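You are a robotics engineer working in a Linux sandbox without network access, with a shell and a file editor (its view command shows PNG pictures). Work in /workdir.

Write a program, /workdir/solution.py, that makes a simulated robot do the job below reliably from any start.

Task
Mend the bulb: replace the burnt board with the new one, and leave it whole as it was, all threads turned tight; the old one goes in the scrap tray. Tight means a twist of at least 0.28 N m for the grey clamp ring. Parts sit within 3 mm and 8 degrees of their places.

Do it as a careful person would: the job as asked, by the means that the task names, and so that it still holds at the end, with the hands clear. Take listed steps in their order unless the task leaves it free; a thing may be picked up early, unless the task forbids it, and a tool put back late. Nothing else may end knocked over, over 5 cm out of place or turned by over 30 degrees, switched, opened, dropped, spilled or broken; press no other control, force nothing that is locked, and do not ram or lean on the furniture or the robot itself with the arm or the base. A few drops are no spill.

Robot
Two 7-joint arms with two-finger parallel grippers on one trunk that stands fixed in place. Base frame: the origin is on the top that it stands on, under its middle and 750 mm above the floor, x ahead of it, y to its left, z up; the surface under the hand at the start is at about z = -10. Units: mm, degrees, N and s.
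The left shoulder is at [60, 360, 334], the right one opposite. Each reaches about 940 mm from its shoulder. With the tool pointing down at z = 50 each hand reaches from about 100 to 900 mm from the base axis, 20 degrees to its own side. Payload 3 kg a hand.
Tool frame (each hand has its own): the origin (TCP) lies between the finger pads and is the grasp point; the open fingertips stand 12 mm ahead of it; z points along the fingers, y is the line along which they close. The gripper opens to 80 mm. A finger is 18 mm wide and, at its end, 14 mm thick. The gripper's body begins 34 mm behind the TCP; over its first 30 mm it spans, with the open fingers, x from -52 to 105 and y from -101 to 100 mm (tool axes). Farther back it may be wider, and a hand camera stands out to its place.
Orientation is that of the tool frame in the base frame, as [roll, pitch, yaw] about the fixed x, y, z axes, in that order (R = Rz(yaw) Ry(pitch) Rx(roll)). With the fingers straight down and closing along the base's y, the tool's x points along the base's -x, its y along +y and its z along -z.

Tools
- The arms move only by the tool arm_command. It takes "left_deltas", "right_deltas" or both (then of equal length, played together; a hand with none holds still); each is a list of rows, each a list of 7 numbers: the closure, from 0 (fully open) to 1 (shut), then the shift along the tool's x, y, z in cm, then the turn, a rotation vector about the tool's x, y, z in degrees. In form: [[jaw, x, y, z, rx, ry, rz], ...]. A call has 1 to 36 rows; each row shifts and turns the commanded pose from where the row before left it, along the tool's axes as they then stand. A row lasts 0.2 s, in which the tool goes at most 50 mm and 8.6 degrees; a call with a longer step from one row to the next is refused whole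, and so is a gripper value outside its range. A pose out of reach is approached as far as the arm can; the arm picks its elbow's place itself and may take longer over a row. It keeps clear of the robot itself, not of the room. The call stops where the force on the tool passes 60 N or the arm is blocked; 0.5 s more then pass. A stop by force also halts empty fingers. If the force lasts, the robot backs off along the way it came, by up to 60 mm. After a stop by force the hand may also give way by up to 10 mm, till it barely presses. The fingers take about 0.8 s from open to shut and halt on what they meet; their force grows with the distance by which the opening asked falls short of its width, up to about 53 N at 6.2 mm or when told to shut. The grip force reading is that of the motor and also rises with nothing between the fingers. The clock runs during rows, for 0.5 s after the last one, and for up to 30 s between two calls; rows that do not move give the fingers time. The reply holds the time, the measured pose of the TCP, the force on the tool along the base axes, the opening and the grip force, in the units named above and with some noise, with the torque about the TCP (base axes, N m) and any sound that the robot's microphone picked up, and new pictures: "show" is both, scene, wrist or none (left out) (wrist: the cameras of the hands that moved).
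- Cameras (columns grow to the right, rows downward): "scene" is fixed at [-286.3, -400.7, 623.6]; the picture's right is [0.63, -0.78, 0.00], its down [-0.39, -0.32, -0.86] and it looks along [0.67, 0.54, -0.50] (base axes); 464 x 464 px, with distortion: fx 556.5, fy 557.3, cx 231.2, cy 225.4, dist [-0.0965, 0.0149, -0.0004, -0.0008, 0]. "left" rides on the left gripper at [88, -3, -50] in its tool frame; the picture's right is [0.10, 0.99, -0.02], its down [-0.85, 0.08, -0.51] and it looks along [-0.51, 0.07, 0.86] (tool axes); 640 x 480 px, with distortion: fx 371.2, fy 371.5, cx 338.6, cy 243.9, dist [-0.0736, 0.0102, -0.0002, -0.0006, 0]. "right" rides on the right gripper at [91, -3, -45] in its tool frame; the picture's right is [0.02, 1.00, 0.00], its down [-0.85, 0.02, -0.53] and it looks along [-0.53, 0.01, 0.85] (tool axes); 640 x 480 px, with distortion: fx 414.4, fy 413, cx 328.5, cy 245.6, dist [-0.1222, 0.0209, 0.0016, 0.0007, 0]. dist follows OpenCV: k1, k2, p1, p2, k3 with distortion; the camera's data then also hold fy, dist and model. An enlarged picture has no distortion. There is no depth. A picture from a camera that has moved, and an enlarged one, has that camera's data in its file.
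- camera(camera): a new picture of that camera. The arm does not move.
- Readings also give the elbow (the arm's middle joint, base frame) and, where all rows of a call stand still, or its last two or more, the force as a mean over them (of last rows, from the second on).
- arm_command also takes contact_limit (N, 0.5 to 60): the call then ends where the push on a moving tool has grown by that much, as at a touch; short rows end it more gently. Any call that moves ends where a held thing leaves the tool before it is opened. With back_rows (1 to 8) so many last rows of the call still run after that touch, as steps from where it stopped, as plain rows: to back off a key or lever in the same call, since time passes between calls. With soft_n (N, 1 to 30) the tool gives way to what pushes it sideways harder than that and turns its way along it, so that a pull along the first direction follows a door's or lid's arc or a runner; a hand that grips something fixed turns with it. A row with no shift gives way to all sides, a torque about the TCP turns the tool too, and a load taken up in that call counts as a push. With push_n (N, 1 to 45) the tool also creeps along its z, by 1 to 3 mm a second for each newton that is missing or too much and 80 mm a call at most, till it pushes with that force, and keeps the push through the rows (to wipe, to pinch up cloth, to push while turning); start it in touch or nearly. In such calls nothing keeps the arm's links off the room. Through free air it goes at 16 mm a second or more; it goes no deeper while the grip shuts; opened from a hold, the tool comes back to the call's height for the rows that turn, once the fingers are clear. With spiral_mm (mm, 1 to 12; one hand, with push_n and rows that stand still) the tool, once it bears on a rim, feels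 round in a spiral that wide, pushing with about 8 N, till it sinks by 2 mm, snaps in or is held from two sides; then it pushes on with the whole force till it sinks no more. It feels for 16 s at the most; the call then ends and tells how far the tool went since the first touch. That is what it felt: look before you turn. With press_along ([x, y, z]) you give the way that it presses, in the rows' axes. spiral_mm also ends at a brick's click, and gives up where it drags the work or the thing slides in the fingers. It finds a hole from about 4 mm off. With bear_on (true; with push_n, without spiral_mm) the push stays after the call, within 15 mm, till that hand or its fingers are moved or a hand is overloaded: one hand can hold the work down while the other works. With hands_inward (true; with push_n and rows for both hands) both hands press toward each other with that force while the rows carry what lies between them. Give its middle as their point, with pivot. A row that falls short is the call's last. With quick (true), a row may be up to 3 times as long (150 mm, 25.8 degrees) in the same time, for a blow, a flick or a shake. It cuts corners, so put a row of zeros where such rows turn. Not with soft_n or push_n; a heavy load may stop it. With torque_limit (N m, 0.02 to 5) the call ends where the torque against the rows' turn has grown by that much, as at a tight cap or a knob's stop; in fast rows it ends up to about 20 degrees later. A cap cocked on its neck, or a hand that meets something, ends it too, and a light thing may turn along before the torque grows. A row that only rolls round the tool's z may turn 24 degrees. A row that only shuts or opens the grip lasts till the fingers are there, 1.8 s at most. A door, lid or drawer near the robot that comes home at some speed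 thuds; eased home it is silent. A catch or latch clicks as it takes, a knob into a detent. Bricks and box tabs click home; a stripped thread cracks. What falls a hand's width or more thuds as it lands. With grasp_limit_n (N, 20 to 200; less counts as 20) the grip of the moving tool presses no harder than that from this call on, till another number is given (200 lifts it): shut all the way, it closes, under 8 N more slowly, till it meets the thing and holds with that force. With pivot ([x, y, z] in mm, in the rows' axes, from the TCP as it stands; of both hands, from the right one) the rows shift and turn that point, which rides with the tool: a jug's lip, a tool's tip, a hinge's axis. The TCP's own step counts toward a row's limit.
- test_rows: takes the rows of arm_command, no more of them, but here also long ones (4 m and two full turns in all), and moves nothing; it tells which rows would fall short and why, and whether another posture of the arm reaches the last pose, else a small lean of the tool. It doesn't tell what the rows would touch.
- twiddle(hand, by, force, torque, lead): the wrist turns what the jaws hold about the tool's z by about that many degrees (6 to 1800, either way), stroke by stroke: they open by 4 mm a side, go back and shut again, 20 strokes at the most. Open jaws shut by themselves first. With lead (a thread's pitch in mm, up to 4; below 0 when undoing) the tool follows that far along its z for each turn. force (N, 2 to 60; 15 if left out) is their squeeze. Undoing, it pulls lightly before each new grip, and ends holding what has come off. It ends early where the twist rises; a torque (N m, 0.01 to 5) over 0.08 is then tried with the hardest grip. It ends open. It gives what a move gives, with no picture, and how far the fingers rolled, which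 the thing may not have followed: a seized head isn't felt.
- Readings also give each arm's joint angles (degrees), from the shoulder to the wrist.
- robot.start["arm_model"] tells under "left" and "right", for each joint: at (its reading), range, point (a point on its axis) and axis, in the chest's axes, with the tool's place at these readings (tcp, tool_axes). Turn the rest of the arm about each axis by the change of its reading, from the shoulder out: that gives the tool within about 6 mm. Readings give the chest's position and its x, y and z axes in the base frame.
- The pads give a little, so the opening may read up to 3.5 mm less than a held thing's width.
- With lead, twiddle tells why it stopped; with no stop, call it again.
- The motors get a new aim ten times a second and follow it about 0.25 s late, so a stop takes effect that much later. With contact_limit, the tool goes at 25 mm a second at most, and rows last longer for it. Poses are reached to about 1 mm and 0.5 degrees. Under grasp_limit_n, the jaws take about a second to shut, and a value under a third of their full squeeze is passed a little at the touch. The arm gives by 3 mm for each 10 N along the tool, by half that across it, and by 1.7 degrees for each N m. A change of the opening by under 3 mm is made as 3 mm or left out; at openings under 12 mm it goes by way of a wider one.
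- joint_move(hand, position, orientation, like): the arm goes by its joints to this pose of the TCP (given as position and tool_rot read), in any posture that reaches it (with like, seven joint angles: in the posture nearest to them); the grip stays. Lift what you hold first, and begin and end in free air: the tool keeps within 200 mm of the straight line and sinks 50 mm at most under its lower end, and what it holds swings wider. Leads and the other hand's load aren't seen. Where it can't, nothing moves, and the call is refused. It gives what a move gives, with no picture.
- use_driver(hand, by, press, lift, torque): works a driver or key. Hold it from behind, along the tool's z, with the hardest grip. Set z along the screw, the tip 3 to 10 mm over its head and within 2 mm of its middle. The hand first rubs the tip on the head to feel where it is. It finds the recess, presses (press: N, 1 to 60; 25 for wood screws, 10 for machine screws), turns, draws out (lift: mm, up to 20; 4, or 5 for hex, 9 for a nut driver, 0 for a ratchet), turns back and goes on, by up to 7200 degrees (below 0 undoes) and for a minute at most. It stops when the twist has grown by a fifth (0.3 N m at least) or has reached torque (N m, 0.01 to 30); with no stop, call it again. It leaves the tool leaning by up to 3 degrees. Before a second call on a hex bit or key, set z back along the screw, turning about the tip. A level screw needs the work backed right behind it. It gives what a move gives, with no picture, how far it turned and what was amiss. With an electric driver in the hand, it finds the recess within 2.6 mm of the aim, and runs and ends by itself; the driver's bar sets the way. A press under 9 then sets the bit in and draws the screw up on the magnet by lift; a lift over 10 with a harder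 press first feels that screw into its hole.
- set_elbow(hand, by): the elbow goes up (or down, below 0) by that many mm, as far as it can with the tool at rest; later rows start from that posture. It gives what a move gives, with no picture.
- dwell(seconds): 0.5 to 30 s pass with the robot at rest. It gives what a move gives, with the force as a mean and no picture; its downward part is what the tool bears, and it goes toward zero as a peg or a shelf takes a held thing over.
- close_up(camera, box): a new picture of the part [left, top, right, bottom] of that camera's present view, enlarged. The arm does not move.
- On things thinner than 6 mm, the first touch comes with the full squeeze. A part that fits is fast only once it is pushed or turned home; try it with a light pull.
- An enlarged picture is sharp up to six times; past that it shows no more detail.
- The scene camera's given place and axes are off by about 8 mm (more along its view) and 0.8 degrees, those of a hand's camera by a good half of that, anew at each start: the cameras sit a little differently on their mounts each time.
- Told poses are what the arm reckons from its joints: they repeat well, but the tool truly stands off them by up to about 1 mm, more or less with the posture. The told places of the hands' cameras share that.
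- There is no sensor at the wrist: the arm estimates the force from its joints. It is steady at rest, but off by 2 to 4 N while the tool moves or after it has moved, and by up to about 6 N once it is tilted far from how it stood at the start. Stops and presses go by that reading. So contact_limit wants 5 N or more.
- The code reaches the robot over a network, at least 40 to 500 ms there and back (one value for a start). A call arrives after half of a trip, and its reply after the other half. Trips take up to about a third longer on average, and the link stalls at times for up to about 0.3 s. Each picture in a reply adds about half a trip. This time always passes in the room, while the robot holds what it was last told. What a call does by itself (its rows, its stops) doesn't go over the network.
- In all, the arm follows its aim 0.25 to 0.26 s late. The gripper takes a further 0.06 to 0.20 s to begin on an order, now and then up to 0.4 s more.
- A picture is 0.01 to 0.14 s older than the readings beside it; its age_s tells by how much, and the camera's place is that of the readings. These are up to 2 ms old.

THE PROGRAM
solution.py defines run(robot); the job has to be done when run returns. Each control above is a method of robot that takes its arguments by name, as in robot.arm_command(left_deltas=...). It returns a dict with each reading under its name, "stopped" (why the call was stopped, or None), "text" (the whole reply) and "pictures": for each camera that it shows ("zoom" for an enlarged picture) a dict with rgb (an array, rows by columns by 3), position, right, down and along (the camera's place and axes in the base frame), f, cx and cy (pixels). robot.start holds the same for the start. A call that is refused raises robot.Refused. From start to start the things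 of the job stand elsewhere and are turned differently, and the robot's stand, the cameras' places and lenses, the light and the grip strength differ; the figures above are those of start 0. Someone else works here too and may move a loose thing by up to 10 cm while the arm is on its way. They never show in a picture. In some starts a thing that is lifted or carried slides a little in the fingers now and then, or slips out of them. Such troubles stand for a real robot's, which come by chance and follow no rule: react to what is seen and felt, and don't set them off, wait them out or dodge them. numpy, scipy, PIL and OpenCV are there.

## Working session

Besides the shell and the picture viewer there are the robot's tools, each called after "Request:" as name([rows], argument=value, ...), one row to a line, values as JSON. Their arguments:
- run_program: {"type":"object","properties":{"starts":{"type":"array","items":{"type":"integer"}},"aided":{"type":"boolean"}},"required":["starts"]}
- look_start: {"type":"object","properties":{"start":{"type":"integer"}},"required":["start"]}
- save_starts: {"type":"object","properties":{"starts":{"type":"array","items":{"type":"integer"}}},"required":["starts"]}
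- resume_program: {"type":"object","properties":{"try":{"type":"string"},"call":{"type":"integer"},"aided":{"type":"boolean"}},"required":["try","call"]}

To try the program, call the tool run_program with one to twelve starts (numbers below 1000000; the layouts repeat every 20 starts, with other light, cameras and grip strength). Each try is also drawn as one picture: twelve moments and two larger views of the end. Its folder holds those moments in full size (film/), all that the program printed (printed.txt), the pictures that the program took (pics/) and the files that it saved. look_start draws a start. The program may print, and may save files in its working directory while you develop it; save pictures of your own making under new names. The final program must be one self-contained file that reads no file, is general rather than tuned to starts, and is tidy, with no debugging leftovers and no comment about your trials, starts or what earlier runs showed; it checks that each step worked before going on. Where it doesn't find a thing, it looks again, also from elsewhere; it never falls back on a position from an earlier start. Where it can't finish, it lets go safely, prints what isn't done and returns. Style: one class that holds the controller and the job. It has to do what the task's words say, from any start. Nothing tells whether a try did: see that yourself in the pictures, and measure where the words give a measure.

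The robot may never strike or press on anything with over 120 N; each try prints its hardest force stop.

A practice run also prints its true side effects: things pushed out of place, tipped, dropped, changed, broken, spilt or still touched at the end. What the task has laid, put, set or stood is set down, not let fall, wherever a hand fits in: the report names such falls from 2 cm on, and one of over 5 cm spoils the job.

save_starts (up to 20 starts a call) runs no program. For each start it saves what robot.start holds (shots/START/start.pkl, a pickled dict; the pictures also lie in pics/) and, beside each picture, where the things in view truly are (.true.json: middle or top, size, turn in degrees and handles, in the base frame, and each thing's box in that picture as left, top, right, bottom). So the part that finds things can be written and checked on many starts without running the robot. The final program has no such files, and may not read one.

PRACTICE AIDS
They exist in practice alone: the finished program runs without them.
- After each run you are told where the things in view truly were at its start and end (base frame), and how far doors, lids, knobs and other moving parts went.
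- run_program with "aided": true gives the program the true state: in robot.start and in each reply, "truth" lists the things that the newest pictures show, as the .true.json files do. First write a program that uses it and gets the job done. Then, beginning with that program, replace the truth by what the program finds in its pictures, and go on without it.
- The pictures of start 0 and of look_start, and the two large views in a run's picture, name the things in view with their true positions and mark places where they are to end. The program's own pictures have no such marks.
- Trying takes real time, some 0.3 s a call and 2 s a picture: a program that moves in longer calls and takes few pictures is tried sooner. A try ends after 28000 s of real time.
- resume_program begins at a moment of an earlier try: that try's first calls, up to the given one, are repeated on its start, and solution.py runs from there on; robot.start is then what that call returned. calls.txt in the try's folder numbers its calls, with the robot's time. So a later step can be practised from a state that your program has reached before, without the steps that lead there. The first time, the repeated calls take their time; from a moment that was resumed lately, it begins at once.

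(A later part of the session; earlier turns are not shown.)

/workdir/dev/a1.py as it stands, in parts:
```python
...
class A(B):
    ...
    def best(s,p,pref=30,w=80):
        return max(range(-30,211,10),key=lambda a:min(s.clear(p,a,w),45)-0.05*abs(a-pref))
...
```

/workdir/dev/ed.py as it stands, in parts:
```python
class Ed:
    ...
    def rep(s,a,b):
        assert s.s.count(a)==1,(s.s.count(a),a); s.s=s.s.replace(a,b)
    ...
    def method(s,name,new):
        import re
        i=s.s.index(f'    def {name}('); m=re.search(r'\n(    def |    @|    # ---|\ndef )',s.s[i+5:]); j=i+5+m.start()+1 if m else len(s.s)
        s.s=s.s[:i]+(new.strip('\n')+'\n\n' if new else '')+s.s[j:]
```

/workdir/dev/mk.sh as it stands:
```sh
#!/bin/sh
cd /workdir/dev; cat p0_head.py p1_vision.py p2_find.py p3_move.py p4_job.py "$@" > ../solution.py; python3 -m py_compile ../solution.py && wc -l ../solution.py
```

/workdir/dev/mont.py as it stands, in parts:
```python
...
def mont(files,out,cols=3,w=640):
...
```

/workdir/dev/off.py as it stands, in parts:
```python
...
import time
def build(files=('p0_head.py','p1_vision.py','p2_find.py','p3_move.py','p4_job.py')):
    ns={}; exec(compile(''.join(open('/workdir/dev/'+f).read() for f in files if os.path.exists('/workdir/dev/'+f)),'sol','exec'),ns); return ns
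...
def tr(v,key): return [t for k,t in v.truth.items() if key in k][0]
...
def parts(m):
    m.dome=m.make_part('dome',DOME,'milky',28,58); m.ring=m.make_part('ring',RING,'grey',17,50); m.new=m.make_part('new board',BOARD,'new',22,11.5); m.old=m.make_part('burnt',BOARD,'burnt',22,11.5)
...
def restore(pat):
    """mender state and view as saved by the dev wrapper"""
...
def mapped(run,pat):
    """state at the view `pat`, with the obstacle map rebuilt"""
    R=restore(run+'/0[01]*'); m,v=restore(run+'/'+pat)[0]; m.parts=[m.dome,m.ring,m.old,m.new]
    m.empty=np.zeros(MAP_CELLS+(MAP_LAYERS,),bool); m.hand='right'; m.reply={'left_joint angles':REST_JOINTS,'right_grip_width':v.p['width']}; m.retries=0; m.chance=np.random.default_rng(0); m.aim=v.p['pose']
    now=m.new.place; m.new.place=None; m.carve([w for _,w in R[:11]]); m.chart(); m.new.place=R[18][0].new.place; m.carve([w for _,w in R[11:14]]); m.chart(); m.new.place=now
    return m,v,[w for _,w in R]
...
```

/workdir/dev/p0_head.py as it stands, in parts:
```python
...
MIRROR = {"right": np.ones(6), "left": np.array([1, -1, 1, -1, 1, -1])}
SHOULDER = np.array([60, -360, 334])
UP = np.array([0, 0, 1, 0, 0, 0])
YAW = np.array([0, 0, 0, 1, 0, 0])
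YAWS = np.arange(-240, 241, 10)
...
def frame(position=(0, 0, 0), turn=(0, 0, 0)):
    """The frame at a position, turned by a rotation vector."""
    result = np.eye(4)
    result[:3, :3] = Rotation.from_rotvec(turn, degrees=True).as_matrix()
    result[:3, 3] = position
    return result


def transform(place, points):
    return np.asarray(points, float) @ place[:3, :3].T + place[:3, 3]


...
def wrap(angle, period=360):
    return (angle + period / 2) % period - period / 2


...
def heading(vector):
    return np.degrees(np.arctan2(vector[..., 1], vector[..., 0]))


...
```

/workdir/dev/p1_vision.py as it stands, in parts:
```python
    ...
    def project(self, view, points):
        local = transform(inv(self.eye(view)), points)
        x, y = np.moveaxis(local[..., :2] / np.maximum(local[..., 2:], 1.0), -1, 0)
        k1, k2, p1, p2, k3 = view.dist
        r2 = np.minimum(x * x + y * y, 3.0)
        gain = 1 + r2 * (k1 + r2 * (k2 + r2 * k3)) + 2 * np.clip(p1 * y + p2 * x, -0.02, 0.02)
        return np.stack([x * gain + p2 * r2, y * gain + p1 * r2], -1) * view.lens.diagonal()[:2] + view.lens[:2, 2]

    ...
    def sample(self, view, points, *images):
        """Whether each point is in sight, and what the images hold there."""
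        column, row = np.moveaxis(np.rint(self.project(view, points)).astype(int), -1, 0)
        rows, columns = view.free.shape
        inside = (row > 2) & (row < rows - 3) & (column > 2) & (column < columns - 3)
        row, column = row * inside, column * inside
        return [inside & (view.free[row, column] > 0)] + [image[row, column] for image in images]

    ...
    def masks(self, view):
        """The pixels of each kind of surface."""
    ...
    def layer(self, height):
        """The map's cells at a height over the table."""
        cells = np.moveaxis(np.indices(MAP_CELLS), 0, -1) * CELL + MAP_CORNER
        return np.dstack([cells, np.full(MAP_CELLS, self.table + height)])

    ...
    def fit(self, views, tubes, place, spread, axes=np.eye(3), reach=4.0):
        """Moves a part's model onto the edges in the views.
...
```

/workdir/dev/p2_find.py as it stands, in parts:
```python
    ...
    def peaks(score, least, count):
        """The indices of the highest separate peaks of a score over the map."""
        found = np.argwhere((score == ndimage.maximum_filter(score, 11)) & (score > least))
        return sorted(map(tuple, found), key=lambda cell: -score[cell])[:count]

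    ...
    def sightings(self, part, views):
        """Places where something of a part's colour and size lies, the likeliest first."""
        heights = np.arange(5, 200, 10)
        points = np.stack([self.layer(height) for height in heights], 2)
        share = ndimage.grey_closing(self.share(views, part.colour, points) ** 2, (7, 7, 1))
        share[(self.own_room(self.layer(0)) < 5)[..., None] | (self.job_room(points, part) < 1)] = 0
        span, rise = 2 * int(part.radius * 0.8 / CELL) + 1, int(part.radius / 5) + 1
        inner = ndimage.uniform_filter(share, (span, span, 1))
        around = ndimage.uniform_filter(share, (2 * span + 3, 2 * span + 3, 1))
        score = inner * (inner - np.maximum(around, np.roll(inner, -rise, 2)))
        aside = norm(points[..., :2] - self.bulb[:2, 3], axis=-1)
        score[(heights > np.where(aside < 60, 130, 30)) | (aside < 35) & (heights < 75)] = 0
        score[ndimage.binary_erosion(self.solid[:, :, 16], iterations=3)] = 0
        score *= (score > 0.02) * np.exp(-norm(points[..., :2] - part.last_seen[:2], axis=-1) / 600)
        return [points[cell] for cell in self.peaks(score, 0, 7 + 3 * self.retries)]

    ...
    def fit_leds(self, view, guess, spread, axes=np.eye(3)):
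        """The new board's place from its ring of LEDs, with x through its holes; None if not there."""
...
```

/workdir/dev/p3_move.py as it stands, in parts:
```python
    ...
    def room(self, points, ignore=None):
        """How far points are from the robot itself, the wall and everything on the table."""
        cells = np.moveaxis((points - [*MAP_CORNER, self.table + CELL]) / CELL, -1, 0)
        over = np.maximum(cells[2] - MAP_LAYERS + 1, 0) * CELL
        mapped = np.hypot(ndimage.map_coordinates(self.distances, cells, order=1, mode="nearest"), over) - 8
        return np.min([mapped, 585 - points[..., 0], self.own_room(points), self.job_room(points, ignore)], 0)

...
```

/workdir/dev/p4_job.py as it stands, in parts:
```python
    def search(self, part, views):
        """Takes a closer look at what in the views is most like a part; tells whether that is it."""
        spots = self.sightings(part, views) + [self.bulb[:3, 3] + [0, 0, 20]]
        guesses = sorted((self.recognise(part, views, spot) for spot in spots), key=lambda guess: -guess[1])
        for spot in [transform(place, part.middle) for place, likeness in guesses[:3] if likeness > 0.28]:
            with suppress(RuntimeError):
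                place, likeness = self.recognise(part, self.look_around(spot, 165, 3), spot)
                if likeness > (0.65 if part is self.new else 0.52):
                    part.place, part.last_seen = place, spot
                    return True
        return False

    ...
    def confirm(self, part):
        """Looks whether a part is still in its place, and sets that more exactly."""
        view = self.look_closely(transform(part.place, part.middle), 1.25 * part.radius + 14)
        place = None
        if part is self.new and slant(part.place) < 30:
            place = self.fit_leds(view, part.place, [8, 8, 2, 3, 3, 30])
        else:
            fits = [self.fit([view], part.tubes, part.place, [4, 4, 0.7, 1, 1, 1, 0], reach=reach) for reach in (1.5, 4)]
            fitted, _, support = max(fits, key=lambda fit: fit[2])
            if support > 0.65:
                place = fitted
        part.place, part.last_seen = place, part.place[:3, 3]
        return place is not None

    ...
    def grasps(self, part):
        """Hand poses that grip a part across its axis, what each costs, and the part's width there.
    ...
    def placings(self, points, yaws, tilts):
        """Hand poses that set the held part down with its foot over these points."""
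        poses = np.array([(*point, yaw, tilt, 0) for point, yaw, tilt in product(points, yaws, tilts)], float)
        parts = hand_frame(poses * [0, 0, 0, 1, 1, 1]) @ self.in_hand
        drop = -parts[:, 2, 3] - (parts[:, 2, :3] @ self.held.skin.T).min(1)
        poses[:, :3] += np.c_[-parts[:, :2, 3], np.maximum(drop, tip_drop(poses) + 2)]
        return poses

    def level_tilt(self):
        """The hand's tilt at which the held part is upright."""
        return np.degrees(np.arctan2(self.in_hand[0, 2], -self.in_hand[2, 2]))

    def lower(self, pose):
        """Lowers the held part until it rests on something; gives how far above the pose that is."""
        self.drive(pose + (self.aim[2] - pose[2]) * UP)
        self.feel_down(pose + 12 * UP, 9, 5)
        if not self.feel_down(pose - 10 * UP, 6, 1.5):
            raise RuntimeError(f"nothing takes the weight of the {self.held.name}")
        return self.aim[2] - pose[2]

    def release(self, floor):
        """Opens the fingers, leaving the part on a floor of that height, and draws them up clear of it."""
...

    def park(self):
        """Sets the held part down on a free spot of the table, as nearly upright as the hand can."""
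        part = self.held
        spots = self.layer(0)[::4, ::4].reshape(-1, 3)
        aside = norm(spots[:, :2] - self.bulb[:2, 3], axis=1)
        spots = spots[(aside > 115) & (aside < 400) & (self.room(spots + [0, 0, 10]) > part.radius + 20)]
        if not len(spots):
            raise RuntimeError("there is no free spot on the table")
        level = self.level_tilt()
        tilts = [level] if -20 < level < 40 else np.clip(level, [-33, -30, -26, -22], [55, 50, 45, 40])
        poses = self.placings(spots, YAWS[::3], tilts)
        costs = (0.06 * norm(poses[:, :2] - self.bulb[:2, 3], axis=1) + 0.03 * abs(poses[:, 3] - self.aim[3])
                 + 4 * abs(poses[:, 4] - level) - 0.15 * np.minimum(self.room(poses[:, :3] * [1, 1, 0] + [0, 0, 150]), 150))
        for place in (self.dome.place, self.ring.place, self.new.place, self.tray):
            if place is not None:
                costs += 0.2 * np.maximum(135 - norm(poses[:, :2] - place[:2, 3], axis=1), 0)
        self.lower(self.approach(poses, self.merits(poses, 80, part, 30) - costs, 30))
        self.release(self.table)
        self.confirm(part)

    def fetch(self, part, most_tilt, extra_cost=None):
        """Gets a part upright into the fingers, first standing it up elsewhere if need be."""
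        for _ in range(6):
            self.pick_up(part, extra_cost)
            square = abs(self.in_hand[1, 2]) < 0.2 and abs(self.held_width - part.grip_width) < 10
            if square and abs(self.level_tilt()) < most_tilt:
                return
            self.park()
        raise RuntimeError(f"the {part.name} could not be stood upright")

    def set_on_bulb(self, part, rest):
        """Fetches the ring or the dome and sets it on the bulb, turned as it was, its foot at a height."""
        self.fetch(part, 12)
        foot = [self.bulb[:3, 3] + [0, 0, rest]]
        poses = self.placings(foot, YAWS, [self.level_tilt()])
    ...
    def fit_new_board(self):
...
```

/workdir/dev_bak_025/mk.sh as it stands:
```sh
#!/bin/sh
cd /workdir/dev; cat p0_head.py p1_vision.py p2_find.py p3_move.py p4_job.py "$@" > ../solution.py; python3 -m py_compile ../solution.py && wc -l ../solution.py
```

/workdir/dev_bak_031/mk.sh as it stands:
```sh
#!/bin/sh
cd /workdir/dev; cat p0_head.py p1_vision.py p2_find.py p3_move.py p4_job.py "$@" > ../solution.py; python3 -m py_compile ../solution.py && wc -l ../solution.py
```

View /workdir/pics/m.png

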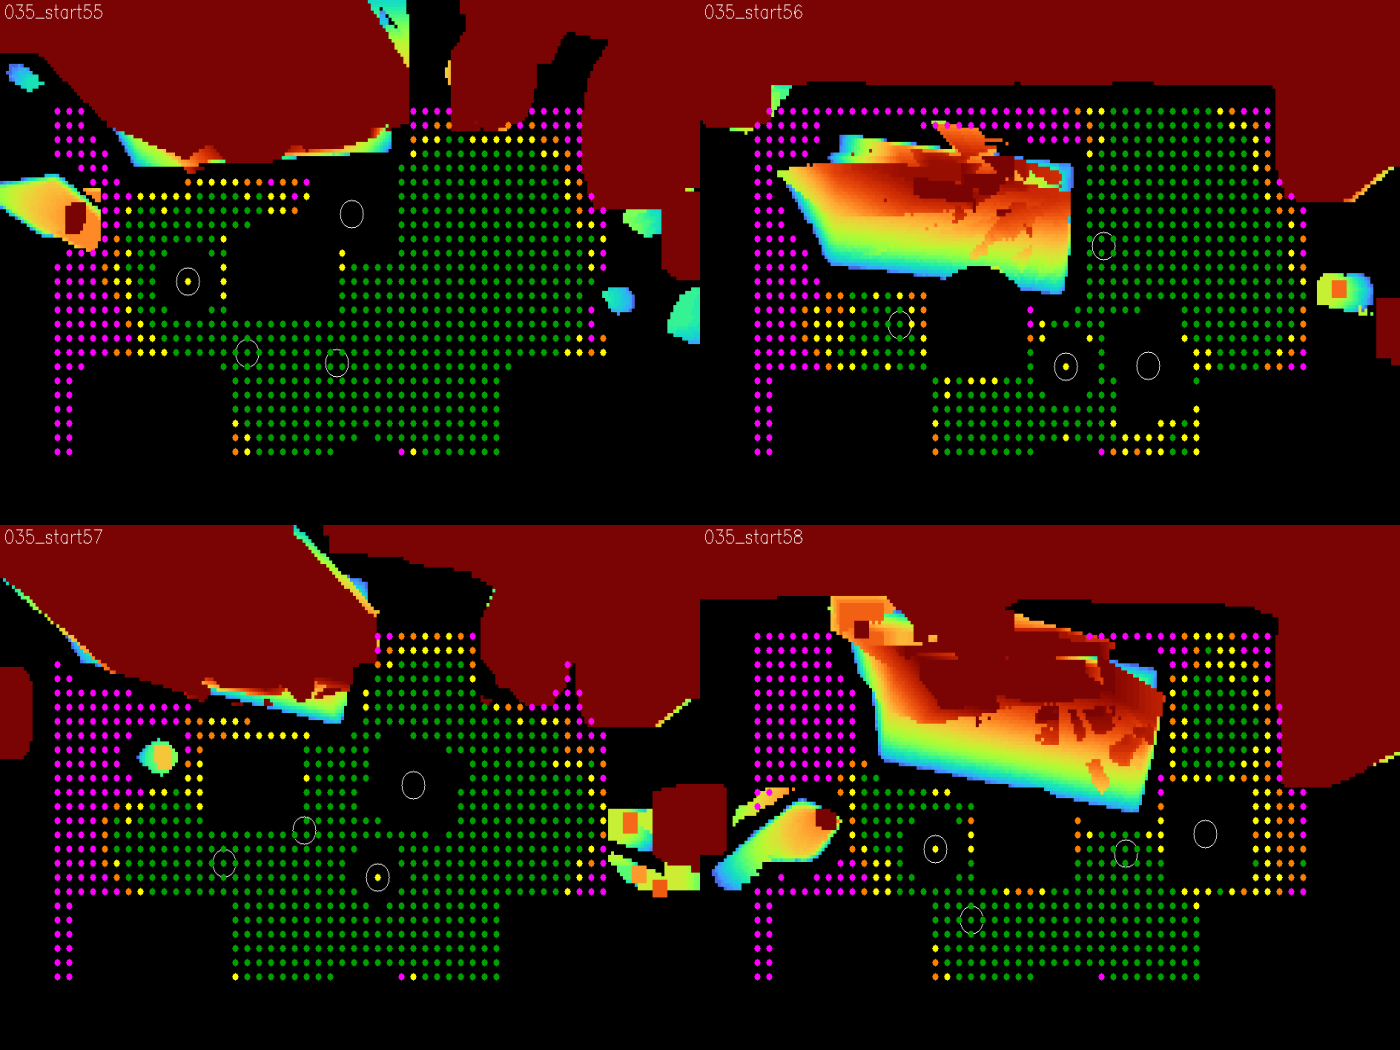

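```bash
cd /workdir/runs && grep -h "CONFIRM.*burnt" 03[5]*/log.txt 028*/log.txt | awk 'NR>0' | grep -v "TRUE.*\] \[[6-9][0-9]" | cut -c1-170; grep "RECOGNISE.*burnt" 035_start1049/log.txt | grep -E "\[3[0-4][0-9]\.[0-9 ]* +-2[3-8]" | head -8 | cut -c1-180; grep -B5 -m1 "Mishap" 035_start1049/log.txt | cut -c1-120; ls 035_start1049/*.pkl | sed 's/.*\///' | sed -n 22,40p | tr '\n' ' '
```

```text
CONFIRM 25 burnt board [354.8 -22.2   2.3] ax[-0.3 -0.2 57.3] yaw-0.0 was [355.4 -22.    2.1] sup 1.00 TRUE [355.0, -22.0] [2.0, 22.0] tilt0 yaw-96.0
CONFIRM 25 burnt board [312.7 -55.8   0.5] ax[-0.2 -0.  57.3] yaw-0.0 was [312.4 -55.6   0. ] sup 1.00 TRUE [313.0, -56.0] [0.0, 22.0] tilt0 yaw-96.0
CONFIRM 25 burnt board [150.  -37.5   3.6] ax[ 0.2 -0.1 57.3] yaw110.0 was [150.6 -38.1   3.8] sup 1.00 TRUE [150.0, -37.0] [3.0, 25.0] tilt0 yaw6.0
CONFIRM 25 burnt board [169.7 -96.1   1.4] ax[ 0.  -0.1 57.3] yaw39.1 was [169.3 -99.2   1.3] sup 1.00 TRUE [169.0, -95.0] [1.0, 21.0] tilt0 yaw-45.0
CONFIRM 25 burnt board None was [ 260.  -232.    -3.8] sup 0.49 TRUE [268.0, -231.0] [-4.0, 17.0] tilt0 yaw-91.0
CONFIRM 25 burnt board [395.1  24.1  -5.2] ax[-0.3  0.1 57.3] yaw-10.0 was [394.6  23.7  -5.1] sup 0.99 TRUE [395.0, 24.0] [-6.0, 16.0] tilt0 yaw-96.0
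CONFIRM 25 burnt board [ 182.  -137.6   -0.4] ax[ 0.  -0.2 57.3] yaw58.8 was [ 182.2 -143.3   -0.9] sup 0.99 TRUE [182.0, -138.0] [-1.0, 20.0] tilt0 yaw-29.0
CONFIRM 25 burnt board [331.1 -79.8   4.8] ax[ 0.1 -0.2 57.3] yaw0.0 was [331.6 -79.9   4.7] sup 0.99 TRUE [331.0, -79.0] [4.0, 23.0] tilt0 yaw-96.0
CONFIRM 25 burnt board [ 262.1 -233.8   -3.3] ax[-0.2  0.  57.3] yaw-98.1 was [ 260.4 -235.2   -3.7] sup 1.00 TRUE [262.0, -234.0] [-4.0, 17.0] tilt0 yaw170.0
CONFIRM 25 burnt board [382.7 -68.4  -1.9] ax[-0.3  0.2 57.3] yaw0.1 was [383.4 -68.1  -1.4] sup 0.97 TRUE [384.0, -68.0] [-3.0, 18.0] tilt0 yaw-85.0
CONFIRM 25 burnt board [ 368.6 -127.2   -4.2] ax[-0.2  0.  57.3] yaw-0.5 was [ 368.4 -127.3   -3.8] sup 1.00 TRUE [369.0, -127.0] [-6.0, 16.0] tilt0 yaw-86.0
CONFIRM 30 burnt board [388.  -33.7   0.9] ax[-0.4  0.  57.3] yaw0.0 was [387.6 -34.2   0.2] sup 1.00 TRUE [388.0, -33.0] [1.0, 21.0] tilt0 yaw-84.0
CONFIRM 31 burnt board [369.9 -29.2   4.7] ax[-0.2 -0.  57.3] yaw-0.0 was [369.6 -29.7   4.6] sup 1.00 TRUE [370.0, -29.0] [3.0, 26.0] tilt0 yaw-85.0
CONFIRM 25 burnt board [355.6 -21.5   2.7] ax[-0.3 -0.  57.3] yaw0.0 was [354.9 -22.    2. ] sup 1.00 TRUE [355.0, -22.0] [2.0, 22.0] tilt0 yaw-96.0
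CONFIRM 25 burnt board [313.  -55.9   0.4] ax[-0.2 -0.  57.3] yaw0.0 was [312.5 -56.2  -0.2] sup 0.99 TRUE [313.0, -56.0] [0.0, 22.0] tilt0 yaw-96.0
CONFIRM 25 burnt board [394.6  22.   -5.1] ax[-0.4  0.1 57.3] yaw-10.2 was [395.3  21.3  -5.6] sup 0.94 TRUE [393.0, 22.0] [-6.0, 16.0] tilt0 yaw-96.0
CONFIRM 30 burnt board [351.   35.1  -4.2] ax[-0.2 -0.2 57.3] yaw-0.0 was [351.1  34.8  -4.1] sup 1.00 TRUE [351.0, 35.0] [-5.0, 18.0] tilt0 yaw-97.0
CONFIRM 32 burnt board [311.9 -55.7  -0.2] ax[-0.3 -0.2 57.3] yaw-10.2 was [313.2 -55.6  -0.2] sup 0.99 TRUE [312.0, -57.0] [0.0, 22.0] tilt0 yaw-107.0
CONFIRM 50 burnt board [354.8 -22.3   3.5] ax[-0.1 -0.2 57.3] yaw-19.9 was [354.9 -22.7   3.4] sup 0.99 TRUE [355.0, -23.0] [2.0, 22.0] tilt0 yaw-115.0
far RECOGNISE 26 burnt board [335.  -25.   17.1] [329.9 -26.9  23.7] ax[-23.   45.1 -26.9] yaw33.6 q 0.23 TRUE [328.0, -255.0] [-21.0, 35.0] tilt125 yaw-109.0
far RECOGNISE 52 burnt board [325.  -25.   17.1] [322.6 -22.9   8.3] ax[  1.  -12.6  55.9] yaw-0.2 q 0.15 TRUE [328.0, -255.0] [-21.0, 35.0] tilt125 yaw-109.0
far RECOGNISE 75 burnt board [315.  -25.   27.1] [315.8 -21.1   7.7] ax[ 3.9 11.7 56. ] yaw-0.2 q 0.15 TRUE [328.0, -255.0] [-21.0, 35.0] tilt125 yaw-109.0
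far RECOGNISE 124 burnt board [335.  -25.   17.1] [335.1 -29.2   6.3] ax[-2.  -8.3 56.7] yaw-0.2 q 0.10 TRUE [328.0, -255.0] [-21.0, 35.0] tilt125 yaw-109.0
FAULT at [322.2   4.1 147.7]
   #133 t230.4 n1 [321.8, 3.9, 147.1] [179.9, -1.4, -180.0] F [-0.1, -0.6, -0.8] Mz -0.03 w 11.2 35.7 q [-69, -5, 124, 1
   #134 t231.6 n1 [322.0, 4.2, 147.2] [179.9, -1.4, -180.0] F [0.2, -0.6, -0.7] Mz -0.01 w 25.2 0.1 q [-69, -5, 124, 146
   #135 t232.8 n1 [322.0, 4.2, 147.2] [179.9, -1.4, -180.0] F [0.1, -0.7, -0.6] Mz -0.01 w 0.0 26.0 q [-69, -5, 124, 146
APPROACH failed 73 of 5733 scrap_old_board
Mishap: the burnt board slipped out of the fingers
022_confirm_z.pkl 023_confirm_z.pkl 024_locate.pkl 025_locate.pkl 026_locate.pkl 027_search.pkl 028_search.pkl 029_search.pkl 030_search.pkl 031_search.pkl 032_search.pkl 033_search.pkl 034_search.pkl 035_search.pkl 036_sweep.pkl 037_sweep.pkl 038_sweep.pkl 039_sweep.pkl 040_sweep.pkl 
```

```bash
cd /workdir/dev && python3 - <<'E'
from off import *
ims=[]
for m,v in restore('035_start1049/03[6-9]*')+restore('035_start1049/04[0-6]*'):
    c=np.array([328,-255,7.])
    if m.sample(v,c)[0]:
        u=m.project(v,c).astype(int); M=np.array([[3,0,160-3*u[0]],[0,3,120-3*u[1]]],float)
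        im=v.rgb[:,:,::-1].copy(); k=m.masks(v)['burnt']; im2=im.copy(); im2[k]=(0,255,255)
        ims+= [cv2.warpAffine(im,M,(320,240)),cv2.warpAffine(im2,M,(320,240))]
mont(ims,'/workdir/pics/m.png',4,300)
E
cd ../runs; grep -A9 "APPROACH scrap" 035_start1198/log.txt | sed -E 's/ q \[[^]]*\]//; s/head pan[^]]*\]//' | cut -c1-150; grep "CONFIRM 23" 035_start1198/log.txt | cut -c1-170
```

```text
APPROACH scrap_old_board [ 267.4 -231.2   22.4   10.    20.4    0. ] 58/5733 clear 26 slack 11
   #148 t271.5 n2 [267.3, -230.9, 72.1] [179.8, -20.4, -169.9] F [-1.5, 0.2, 1.9] Mz 0.04 w 10.7 44.0
   #149 t274.1 n9 [267.1, -231.1, 34.2] [-179.9, -20.4, -170.1] F [-2.3, -0.6, 2.2] Mz 0.09 w 10.7 44.2 contact9
   #150 t276.8 n16 [267.4, -230.7, 23.4] [-179.9, -20.4, -170.1] F [-2.6, -1.5, 1.8] Mz 0.04 w 10.7 43.5 contact6 stopped in row 10 (right hand): the 
LOWER 1.0
   #151 t278.2 n1 [267.3, -230.7, 23.3] [-179.9, -20.4, -170.1] F [-2.6, -1.5, 1.8] Mz 0.03 w 30.7 0.0 grasp_l200
   #152 t279.7 n4 [267.0, -231.6, 55.4] [-179.9, -20.4, -170.1] F [-3.4, -1.0, 1.0] Mz 0.0 w 30.7 0.1
CONFIRM 25 burnt board None was [ 260.  -232.    -3.8] sup 0.49 TRUE [268.0, -231.0] [-4.0, 17.0] tilt0 yaw-91.0
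Mishap: the burnt board is not seen in the scrap tray
   #154 t281.2 n1 [267.1, -231.5, 55.4] [-179.9, -20.4, -170.1] F [-3.3, -1.1, 1.0] Mz 0.0 w 46.8 0.0 grasp_l200
CONFIRM 23 burnt board [244.3  66.3  77.7] ax[-0.2 -0.1 57.3] yaw-0.0 was [244.7  66.5  77.1] sup 0.99 TRUE [245.0, 66.0] [77.0, 97.0] tilt0 yaw-90.0
```

View /workdir/pics/m.png

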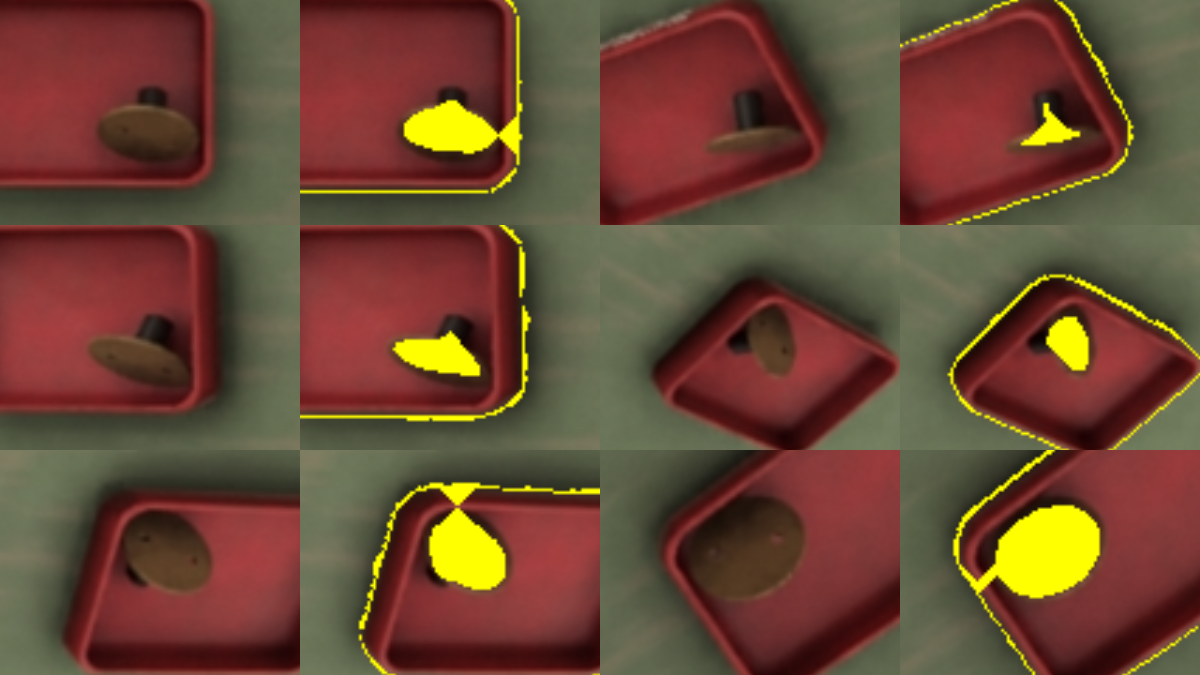

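```bash
cd /workdir/runs && awk '/FAULT/{f=1} f' 035_start1132/log.txt | grep -E "NEAR|CONFIRM|APPROACH (pick|park|fail)|Mishap|LOWER" | sed -E 's/ +/ /g; s/ yaw[-0-9.]+//g; s/was \[[^]]*\]//' | cut -c1-130 | head -42; echo; awk '/FAULT/{f=1} f' 035_start1198/log.txt | grep -E "NEAR|Mishap" | sed -E 's/ +/ /g; s/ yaw[-0-9.]+//g' | cut -c1-150 | head -12
```

```text
APPROACH failed 25 of 49 set_on_bulb
Mishap: the dome slipped out of the fingers
NEAR RECOGNISE 45 dome [201.6 125.5 69.1] [202.3 126.4 47.3] ax[-2. -1.4 57.2] q 0.46 TRUE [328.0, 391.0] [-3.0, 42.0] tilt180
NEAR RECOGNISE 48 dome [198. 125. 67.4] [200.3 127.1 87.6] ax[ 3.9 -3.5 -57.1] q 0.39 TRUE [328.0, 391.0] [-3.0, 42.0] tilt180
NEAR RECOGNISE 51 dome [355.7 284.5 19.9] [356.1 283.7 -0.7] ax[ 1.4 -3.2 57.2] q 0.28 TRUE [328.0, 391.0] [-3.0, 42.0] tilt180
NEAR RECOGNISE 65 dome [328.3 390.9 20.3] [328.3 390.7 41.7] ax[ -0. 0.3 -57.3] q 0.95 TRUE [328.0, 391.0] [-3.0, 42.0] tilt180
APPROACH failed 0 of 931 pick_up
Mishap: the hand finds no free way
APPROACH pick_up [328.3 390.8 19.8 80. -15. 0. ] 1/931 clear 12 slack 7
CONFIRM 66 dome [328.2 390.8 41.8] ax[ 0.2 0.6 -57.3]  sup 0.96 TRUE [328.0, 391.0] [-3.0, 42.0] tilt180
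APPROACH park [ 300. -259.7 27.1 90. 55. 0. ] 718/14892 clear 38 slack 78
LOWER 1.0
CONFIRM 67 dome None  sup 0.00 TRUE [309.0, -327.0] [-3.0, 42.0] tilt180
NEAR RECOGNISE 73 dome [ 308.8 -327.4 19.7] [ 308.6 -327.5 41.9] ax[ 1.9 0.4 -57.3] q 0.99 TRUE [309.0, -327.0] [-3.0, 42.0] tilt1
APPROACH pick_up [ 309.3 -323.6 22.6 90. 55. 0. ] 48/931 clear 28 slack 36
CONFIRM 74 dome [ 308.8 -327.1 42. ] ax[ 1.8 0.4 -57.3]  sup 1.00 TRUE [309.0, -327.0] [-3.0, 42.0] tilt180
APPROACH park [ 283.6 -230.5 27.4 150. -33. 0. ] 692/14892 clear 30 slack 22
LOWER 0.5
CONFIRM 75 dome [ 301.8 -241.8 24.4] ax[-49.6 28.7 -0.3]  sup 0.99 TRUE [282.0, -231.0] [-9.0, 58.0] tilt90
APPROACH pick_up [ 284.1 -231.6 27.5 -30. 25. 0. ] 43/475 clear 37 slack 10
CONFIRM 76 dome [ 301.7 -242. 24.5] ax[-49.7 28.5 0.1]  sup 1.00 TRUE [282.0, -231.0] [-9.0, 58.0] tilt90
APPROACH park [ 265.4 -191.6 33.4 -30. 55. 0. ] 773/14892 clear 28 slack 49
LOWER 0.4
CONFIRM 77 dome None  sup 0.00 TRUE [208.0, -165.0] [-3.0, 42.0] tilt180
NEAR RECOGNISE 83 dome [ 208.3 -165.1 20.4] [ 208.4 -165.2 41.3] ax[ -0.1 0.1 -57.3] q 0.97 TRUE [208.0, -165.0] [-3.0, 42.0] tilt
APPROACH pick_up [ 211.5 -167. 22. -30. 55. 0. ] 10/931 clear 27 slack 31
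CONFIRM 84 dome [ 208.3 -165.1 41.6] ax[ -0.1 0.2 -57.3]  sup 1.00 TRUE [208.0, -165.0] [-3.0, 42.0] tilt180
APPROACH park [ 283.1 -210.2 27.9 150. -33. 0. ] 703/14892 clear 40 slack 26
LOWER -1.7
CONFIRM 85 dome [ 301.7 -220.7 24.3] ax[-49.6 28.6 -1.5]  sup 0.96 TRUE [283.0, -209.0] [-8.0, 56.0] tilt90
APPROACH pick_up [ 283.6 -210.2 26.4 -30. 20. 0. ] 47/475 clear 32 slack 3
CONFIRM 86 dome [ 302. -220.6 24.1] ax[-49.6 28.7 -0.4]  sup 1.00 TRUE [283.0, -209.0] [-8.0, 56.0] tilt90
APPROACH park [ 265.4 -220. 33.6 0. 55. 0. ] 757/14892 clear 38 slack 72
LOWER 0.1
CONFIRM 87 dome None  sup 0.00 TRUE [204.0, -219.0] [-3.0, 42.0] tilt180
NEAR RECOGNISE 93 dome [ 204.4 -219.5 20.1] [ 204.4 -219.6 41.5] ax[ -0.6 0.1 -57.3] q 0.98 TRUE [204.0, -219.0] [-3.0, 42.0] tilt
APPROACH pick_up [ 208.1 -219.6 22.4 0. 55. 0. ] 65/931 clear 28 slack 68
CONFIRM 94 dome [ 204.3 -219.3 41.8] ax[ -0.6 0.1 -57.3]  sup 1.00 TRUE [204.0, -219.0] [-3.0, 42.0] tilt180
APPROACH park [ 283.5 -210.5 29.3 150. -33. 0. ] 707/14892 clear 40 slack 26
LOWER -1.3
CONFIRM 95 dome [ 298.9 -225. 26.3] ax[-49.8 28.2 -2.3]  sup 0.67 TRUE [276.0, -216.0] [-8.0, 56.0] tilt90
Mishap: the dome could not be stood upright

Mishap: the new board slipped out of the fingers
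NEAR RECOGNISE 43 new board [335. 38.1 18.1] [341.7 28.2 15.6] ax[-55.2 13.9 -6.4] q 0.25 TRUE [178.0, -146.0] [-25.0, 31.0] tilt125
NEAR RECOGNISE 46 new board [238.5 48. 86.6] [245.5 56.5 82.5] ax[ 1. -13.1 55.8] q 0.36 TRUE [178.0, -146.0] [-25.0, 31.0] tilt125
NEAR RECOGNISE 49 new board [237.6 59.8 86. ] [243.3 66.5 78.9] ax[-22.1 6.2 52.5] q 0.34 TRUE [178.0, -146.0] [-25.0, 31.0] tilt125
NEAR RECOGNISE 63 new board [244.5 66.9 85. ] [244.3 64.3 78.3] ax[ -3.9 -17.2 54.5] q 0.33 TRUE [178.0, -146.0] [-25.0, 31.0] tilt125
NEAR RECOGNISE 66 new board [244.5 66.9 85. ] [245.1 66.4 77.6] ax[ 3.9 4.9 57. ] q 0.35 TRUE [178.0, -146.0] [-25.0, 31.0] tilt125
NEAR RECOGNISE 69 new board [387. 247.4 10. ] [392.1 303.7 9. ] ax[ 10.5 -55.1 -11.5] q 0.38 TRUE [178.0, -146.0] [-25.0, 31.0] tilt125
Mishap: the new board is not to be seen
NEAR RECOGNISE 75 new board [245.3 66.4 85.7] [246.8 59. 80.9] ax[ 20.8 -22.4 48.4] q 0.33 TRUE [178.0, -146.0] [-25.0, 31.0] tilt125
NEAR RECOGNISE 78 new board [245.3 66.4 85.7] [242.5 66.3 78.2] ax[-10.4 2.7 56.3] q 0.35 TRUE [178.0, -146.0] [-25.0, 31.0] tilt125
NEAR RECOGNISE 81 new board [394.6 198.9 10.1] [403.1 204.8 -5.2] ax[-10.1 1.7 56.4] q 0.20 TRUE [178.0, -146.0] [-25.0, 31.0] tilt125
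NEAR RECOGNISE 95 new board [244.5 66.9 84.9] [245.9 57.3 83.5] ax[ -4.3 -11.7 55.9] q 0.33 TRUE [178.0, -146.0] [-25.0, 31.0] tilt125
```

```bash
cd /workdir/runs && awk '/FAULT/{f=1} f' 035_start1198/log.txt | grep RECOG | sed -E 's/ +/ /g; s/ yaw[-0-9.]+//g; s/TRUE.*//' | grep -E "board \[ ?1[5-9][0-9]\.[0-9]* -1[2-7]" | cut -c1-150 | head; cd ../dev; python3 - <<'E'
from off import *
ims=[]
for m,v in restore('035_start1198/05[0-9]*')+restore('035_start1198/060*'):
    c=np.array([178,-146,3.])
    if m.sample(v,c)[0]:
        u=m.project(v,c).astype(int); M=np.array([[3,0,160-3*u[0]],[0,3,120-3*u[1]]],float)
        im=v.rgb[:,:,::-1].copy(); k=m.masks(v)['new']; im2=im.copy(); im2[k]=(0,255,255)
        ims+= [cv2.warpAffine(im,M,(320,240)),cv2.warpAffine(im2,M,(320,240))]
mont(ims,'/workdir/pics/m.png',6,200)
E
```

```text
far RECOGNISE 147 new board [ 170. -150. -2.8] [ 169.6 -146.6 8.3] ax[ 45.9 7. -33.5] q 0.69 
NEAR RECOGNISE 150 new board [ 177.8 -145.4 2.4] [ 169.7 -147. 9. ] ax[ 46.1 6.8 -33.3] q 0.77 
```

View /workdir/pics/m.png

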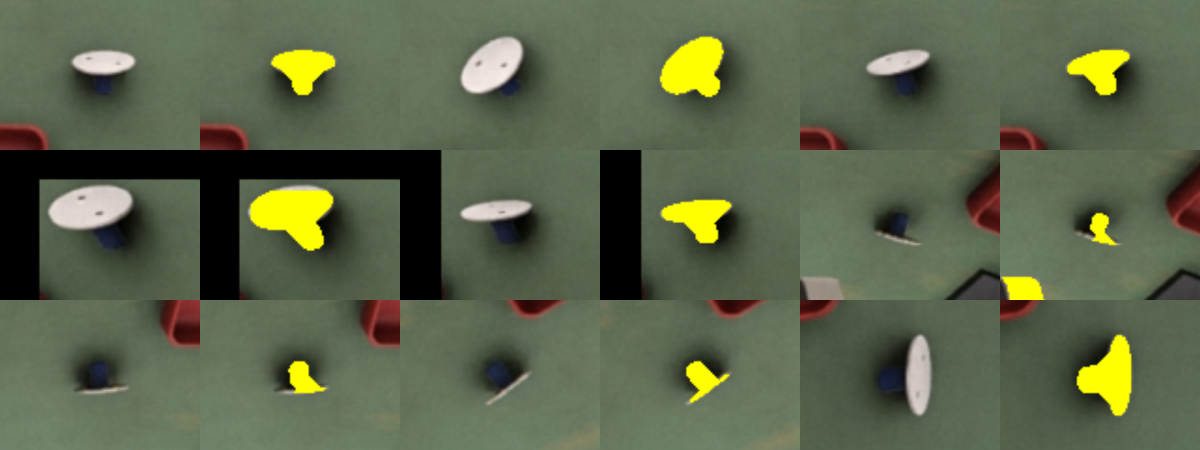

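```bash
cd /workdir/dev && cat > e13.py <<'E'
from ed import Ed
with Ed('p2_find.py') as e:
    e.rep('''        return [points[cell] for cell in self.peaks(score''','''        score[self.solid[:, :, 0]] /= 10
        return [points[cell] for cell in self.peaks(score''')
with Ed('p4_job.py') as e:
    e.rep("[self.bulb[:3, 3] + [0, 0, 20]]\n        guesses","[self.bulb[:3, 3] + [0, 0, 20], self.tray[:3, 3] + [0, 0, 15]]\n        guesses")
    e.rep('''            fits = [self.fit([view], part.tubes, part.place, [4, 4, 0.7, 1, 1, 1, 0], reach=reach) for reach in (1.5, 4)]
''','''            fits = [self.fit([view], part.tubes, part.place, [4, 4, 0.7, 1, 1, 1, 0], reach=reach)
                    for reach in (1.5, 4, 9)]
''')
    e.method('park','''    def park(self):
        """Sets the held part down on a free spot of the table, as nearly upright as the hand can."""
        part = self.held
        spots = self.layer(0)[::4, ::4].reshape(-1, 3)
        aside = norm(spots[:, :2] - self.bulb[:2, 3], axis=1)
        spots = spots[(aside > 115) & (aside < 400) & (self.room(spots + [0, 0, 10]) > part.radius + 20)]
        if not len(spots):
            raise RuntimeError("there is no free spot on the table")
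        level = self.level_tilt()
        tilts = [level] if -20 < level < 40 else np.clip(level, [-33, -30, -26, -22], [55, 50, 45, 40])
        poses = self.placings(spots, YAWS[::3], tilts)
        merits = self.merits(poses, 80, part, 30) - self.parking_cost(poses) - 4 * abs(poses[:, 4] - level)
        if len(tilts) > 1:
            # A part that does not get upright at once will need another grip, from the other side.
            free = np.isfinite(merits)
            regrips = [poses[free] + half * YAW for half in (-180, 0, 180)]
            for regrip, sign in zip(regrips, (1, -1, 1)):
                regrip[:, 4] = np.where(sign * regrip[:, 4] > 0, 45, -25)
            merits[free] += np.max([self.merits(regrip, 80, part, 30) for regrip in regrips], 0).clip(-60)
        self.lower(self.approach(poses, merits, 30))
        self.release(self.table)
        self.confirm(part)

    def parking_cost(self, poses):
        """Low for spots in easy reach, near the bulb, in the open and away from the other parts."""
        spots = poses[:, :2]
        costs = (0.04 * norm(spots - self.bulb[:2, 3], axis=1)
                 + 0.15 * np.maximum(norm(spots - EASY_REACH, axis=1), 150)
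                 - 0.15 * np.minimum(self.room(poses[:, :3] * [1, 1, 0] + [0, 0, 150]), 150))
        for place in (self.dome.place, self.ring.place, self.new.place, self.tray):
            if place is not None:
                costs += 0.2 * np.maximum(135 - norm(spots - place[:2, 3], axis=1), 0)
        return costs
''')
with Ed('p0_head.py') as e:
    e.rep("SHOULDER = np.array([60, -360, 334])\n","SHOULDER = np.array([60, -360, 334])\nEASY_REACH = np.array([270, 0])\n")
E
python3 e13.py; cat ed.py; grep -n -A3 "return costs" p4_job.py; cat > t14.py <<'E'
from off import *
from multiprocessing import Pool
class Stop(Exception): pass
def job(run):
    m,v,_=mapped(run,'018*'); out=[]; m.dome.grip_height=27; m.ring.grip_height=15.5
    def approach(poses,merits,lift=0): m.best=poses[merits.argmax()]; raise Stop
    m.approach=approach
    for part in (m.dome,m.ring):
        m.held=part; part.place=None; m.in_hand=frame([0,0,part.grip_height],[180,0,0])
        try: m.park()
        except Stop: pass
        part.place=frame([*m.best[:2],m.table]); m.held=None
    X,Y=np.meshgrid(np.arange(20,541,20),np.arange(-400,521,20),indexing='ij'); P=np.c_[X.ravel(),Y.ravel(),np.full(X.size,m.table)]
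    for part in (m.new,m.ring,m.dome):
        here=part.place[:3,3]; d=norm(P[:,:2]-here[:2],axis=1); poses,c,w=m.grasps(part); best=(m.merits(poses,min(w+22,80),part,30)-c).max(); part.place=None
        free=m.room(P+[0,0,8])>part.radius-6; res=[]
        for i in np.flatnonzero(free&(d<100)&(d>25)):
            part.place=frame(P[i]); poses,c,w=m.grasps(part); res.append(np.isfinite(m.merits(poses[::3],min(w+22,80),part,20+.5*part.height)).sum()<2)
        part.place=None; out.append(f"{part.name[:4]} {here[:2].round()} m{best:.0f} hard {np.mean(res):.2f}")
    return run+f' bulb {m.bulb[:2,3].round()} '+' | '.join(out)
if __name__=='__main__':
    runs=[r.split('/')[-1] for a in sys.argv[1:] for r in sorted(glob.glob('/workdir/runs/'+a))]
    for l in Pool(2).imap(job,runs): print(l)
E
time python3 t14.py '035*' '028_start10[03]*' 2>&1 | tail -20
```

```text
class Ed:
    def __init__(s,f): s.f='/workdir/dev/'+f; s.s=open(s.f).read()
    def __enter__(s): return s
    def __exit__(s,t,*a):
        if t is None: open(s.f,'w').write(s.s)
    def rep(s,a,b):
        assert s.s.count(a)==1,(s.s.count(a),a); s.s=s.s.replace(a,b)
    def between(s,a,b,new):
        i=s.s.index(a); j=s.s.index(b,i); s.s=s.s[:i]+new+s.s[j:]
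    def method(s,name,new):
        import re
        i=s.s.index(f'    def {name}('); m=re.search(r'\n(    def |    @|    # ---|\ndef )',s.s[i+5:]); j=i+5+m.start()+1 if m else len(s.s)
        s.s=s.s[:i]+(new.strip('\n')+'\n\n' if new else '')+s.s[j:]
189:        return costs
190-
191-    def fetch(self, part, most_tilt, extra_cost=None):
192-        """Gets a part upright into the fingers, first standing it up elsewhere if need be."""
035_start1049 bulb [323.  32.] new  [ 342. -104.] m37 hard 0.00 | clam [180. -40.] m30 hard 0.00 | dome [180. 120.] m37 hard 0.00
035_start1083 bulb [342. 142.] new  [ 362. -131.] m37 hard 0.00 | clam [220. -20.] m30 hard 0.00 | dome [180. 120.] m37 hard 0.00
035_start1086 bulb [374. 157.] new  [263.  64.] m37 hard 0.00 | clam [160. 100.] m30 hard 0.00 | dome [180. -40.] m37 hard 0.00
035_start1104 bulb [214. 138.] new  [135. 184.] m22 hard 0.42 | clam [260.  20.] m23 hard 0.18 | dome [ 280. -100.] m37 hard 0.00
035_start1132 bulb [201. 126.] new  [216.  12.] m37 hard 0.11 | clam [240. 240.] m30 hard 0.05 | dome [ 320. -160.] m34 hard 0.02
035_start1198 bulb [245.  67.] new  [ 234. -100.] m30 hard 0.24 | clam [220. 180.] m30 hard 0.06 | dome [140. -20.] m37 hard 0.02
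035_start55 bulb [314. 143.] new  [185.  50.] m37 hard 0.00 | clam [200. 180.] m30 hard 0.04 | dome [280. -60.] m37 hard 0.00
035_start56 bulb [234. 148.] new  [350. -63.] m16 hard 0.10 | clam [ 340. -160.] m30 hard 0.00 | dome [180.  -0.] m37 hard 0.02
035_start57 bulb [331. 192.] new  [267. 104.] m37 hard 0.04 | clam [160. 120.] m30 hard 0.00 | dome [200. -20.] m37 hard 0.00
035_start58 bulb [245.  66.] new  [ 234. -100.] m30 hard 0.26 | clam [220. 180.] m30 hard 0.06 | dome [140. -20.] m37 hard 0.02
035_start59 bulb [326.  73.] new  [ 203. -117.] m28 hard 0.00 | clam [200. 160.] m30 hard 0.00 | dome [180.  20.] m37 hard 0.00
035_start60 bulb [348.  76.] new  [219. -33.] m37 hard 0.00 | clam [280. 200.] m30 hard 0.00 | dome [180. 100.] m37 hard 0.00
028_start1005 bulb [314.  73.] new  [ 270. -131.] m32 hard 0.03 | clam [180. 120.] m30 hard 0.03 | dome [180. -20.] m37 hard 0.00
028_start1030 bulb [343. 273.] new  [308. 161.] m37 hard 0.00 | clam [220. -20.] m30 hard 0.00 | dome [180. 120.] m37 hard 0.00
real	1m7.725s
user	2m9.058s
sys	0m4.152s
```

```bash
cd /workdir/dev && python3 - <<'E'
from off import *
# top views of the new board in its true frame, from many runs, and of the bare seat
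def top(m,v,place,z,R=24,n=400):
    g=np.linspace(-R,R,n); P=np.dstack([*np.meshgrid(g,-g),np.full((n,n),z)])
    return cv2.remap(np.ascontiguousarray(v.rgb[:,:,::-1]),m.project(v,transform(place,P*m.size)).astype(np.float32),None,cv2.INTER_LINEAR)
A=[];B=[];C=[]
for r in sorted(glob.glob('/workdir/runs/03[5]*')+glob.glob('/workdir/runs/026*')):
    run=r.split('/')[-1]; f=sorted(glob.glob(r+'/*fit_new_board.pkl'))
    if not f: continue
    k=int(f[0].split('/')[-1][:3]); (m,v),=restore(f'{run}/{k+1:03d}*'); P=m.fit_leds(v,m.new.place,[8,8,2,3,3,30])
    if P is None: continue
    d=wrap(tr(v,'new board')['yaw']-heading(P[:3,0]))
    if abs(d)>90: P=P@frame(turn=[0,0,180])
    A.append(top(m,v,P,1.6))
    for j in (1,2,3):
        w=restore(f'{run}/{k-j:03d}*')[0][1]; S=m.seat
        if heading(S[:3,0])>0: S=S@frame(turn=[0,0,180])
        B.append(top(m,w,S,0,31))
med=lambda L:np.median([x/x.mean()*150 for x in L],0).clip(0,255).astype(np.uint8)
cv2.imwrite('/workdir/pics/m.png',np.hstack([med(A),A[0],med(B)])); print(len(A))
E
```

```text
20
```

View /workdir/pics/m.png

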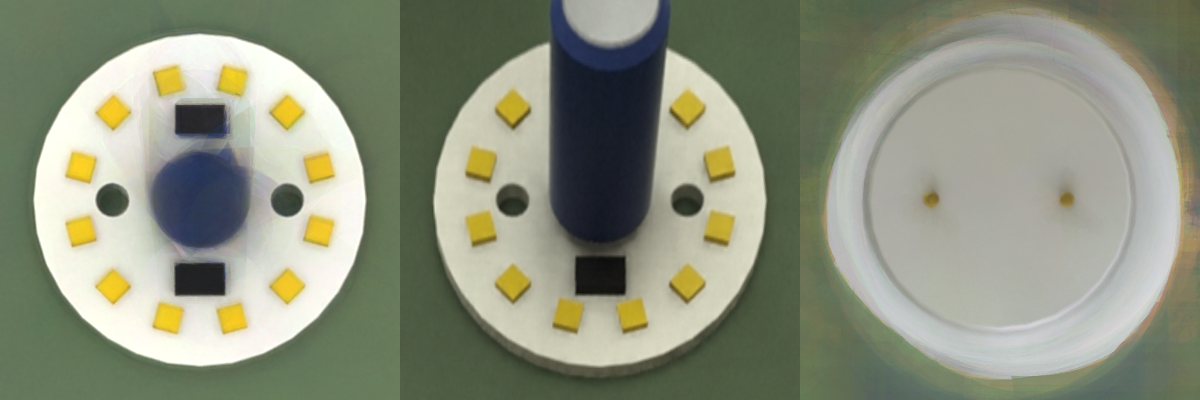

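```bash
cd /workdir/dev && ./mk.sh wrap.py; grep -h -A4 "spiral" ../runs/035_start5[5-9]/log.txt ../runs/035_start60/log.txt | grep "spiral" | sed -E 's/ q \[[^]]*\]//; s/head pan[^]]*\]//' | cut -c1-230
```

```text
1540 ../solution.py
   #269 t478.7 n1 [313.8, 143.0, 100.4] [-179.9, 1.0, -80.3] F [1.9, 1.1, 1.9] Mz 0.03 w 51.8 23.9 push_n8 spiral_4 the right tool went since the first touch: [-0.1, -0.7, -1.7] stopped in row 1 (right hand): it sank and bears aga
   #270 t484.6 n1 [313.8, 142.9, 100.3] [-179.9, 1.5, -80.5] F [0.5, 1.4, 2.0] Mz 0.01 w 51.8 23.7 push_n8 spiral_4 the right tool went since the first touch: [0.0, -0.1, -0.1] stopped in row 1 (right hand): it sank and bears agai
   #245 t412.5 n1 [233.3, 147.6, 97.5] [-179.9, 0.9, -120.4] F [-2.5, -0.2, 1.0] Mz 0.04 w 50.2 24.0 push_n8 spiral_4 the right tool went since the first touch: [0.0, -0.1, 0.0]  stopped in row 1 (right hand): it sank and bears ag
   #197 t344.7 n1 [331.9, 190.7, 95.7] [179.8, -0.2, -70.5] F [-1.7, -1.6, 0.3] Mz 0.11 w 46.5 24.7 push_n8 spiral_4 the right tool went since the first touch: [0.5, -0.4, -0.8] stopped in row 1 (right hand): it sank and bears aga
   #231 t435.6 n1 [245.5, 65.7, 92.7] [179.9, -5.4, -50.0] F [-0.2, 1.7, -2.6] Mz -0.03 w 47.6 27.0 push_n8 spiral_4 the right tool went since the first touch: [0.0, 0.0, 0.0]  stopped in row 1 (right hand): it sank and bears agai
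   #199 t358.4 n1 [326.0, 72.0, 95.4] [179.8, 0.2, -59.5] F [3.0, 1.7, 5.9] Mz 0.02 w 49.9 26.7 push_n8 spiral_4 the right tool went since the first touch: [-0.3, -0.3, 0.0]
   #200 t363.3 n1 [326.3, 72.7, 95.7] [179.8, 0.2, -59.4] F [0.4, -0.2, -0.1] Mz -0.03 w 49.9 26.3 push_n8 spiral_4 the right tool went since the first touch: [0.3, 0.7, 0.2] stopped in row 1 (right hand): it sank and bears again,
   #273 t516.9 n1 [346.8, 75.3, 95.5] [-179.9, -0.2, -130.3] F [1.6, -0.4, -0.6] Mz 0.0 w 51.0 27.4 push_n8 spiral_4 the right tool went since the first touch: [0.0, 0.0, 0.0] stopped in row 1 (right hand): it sank and bears again
```

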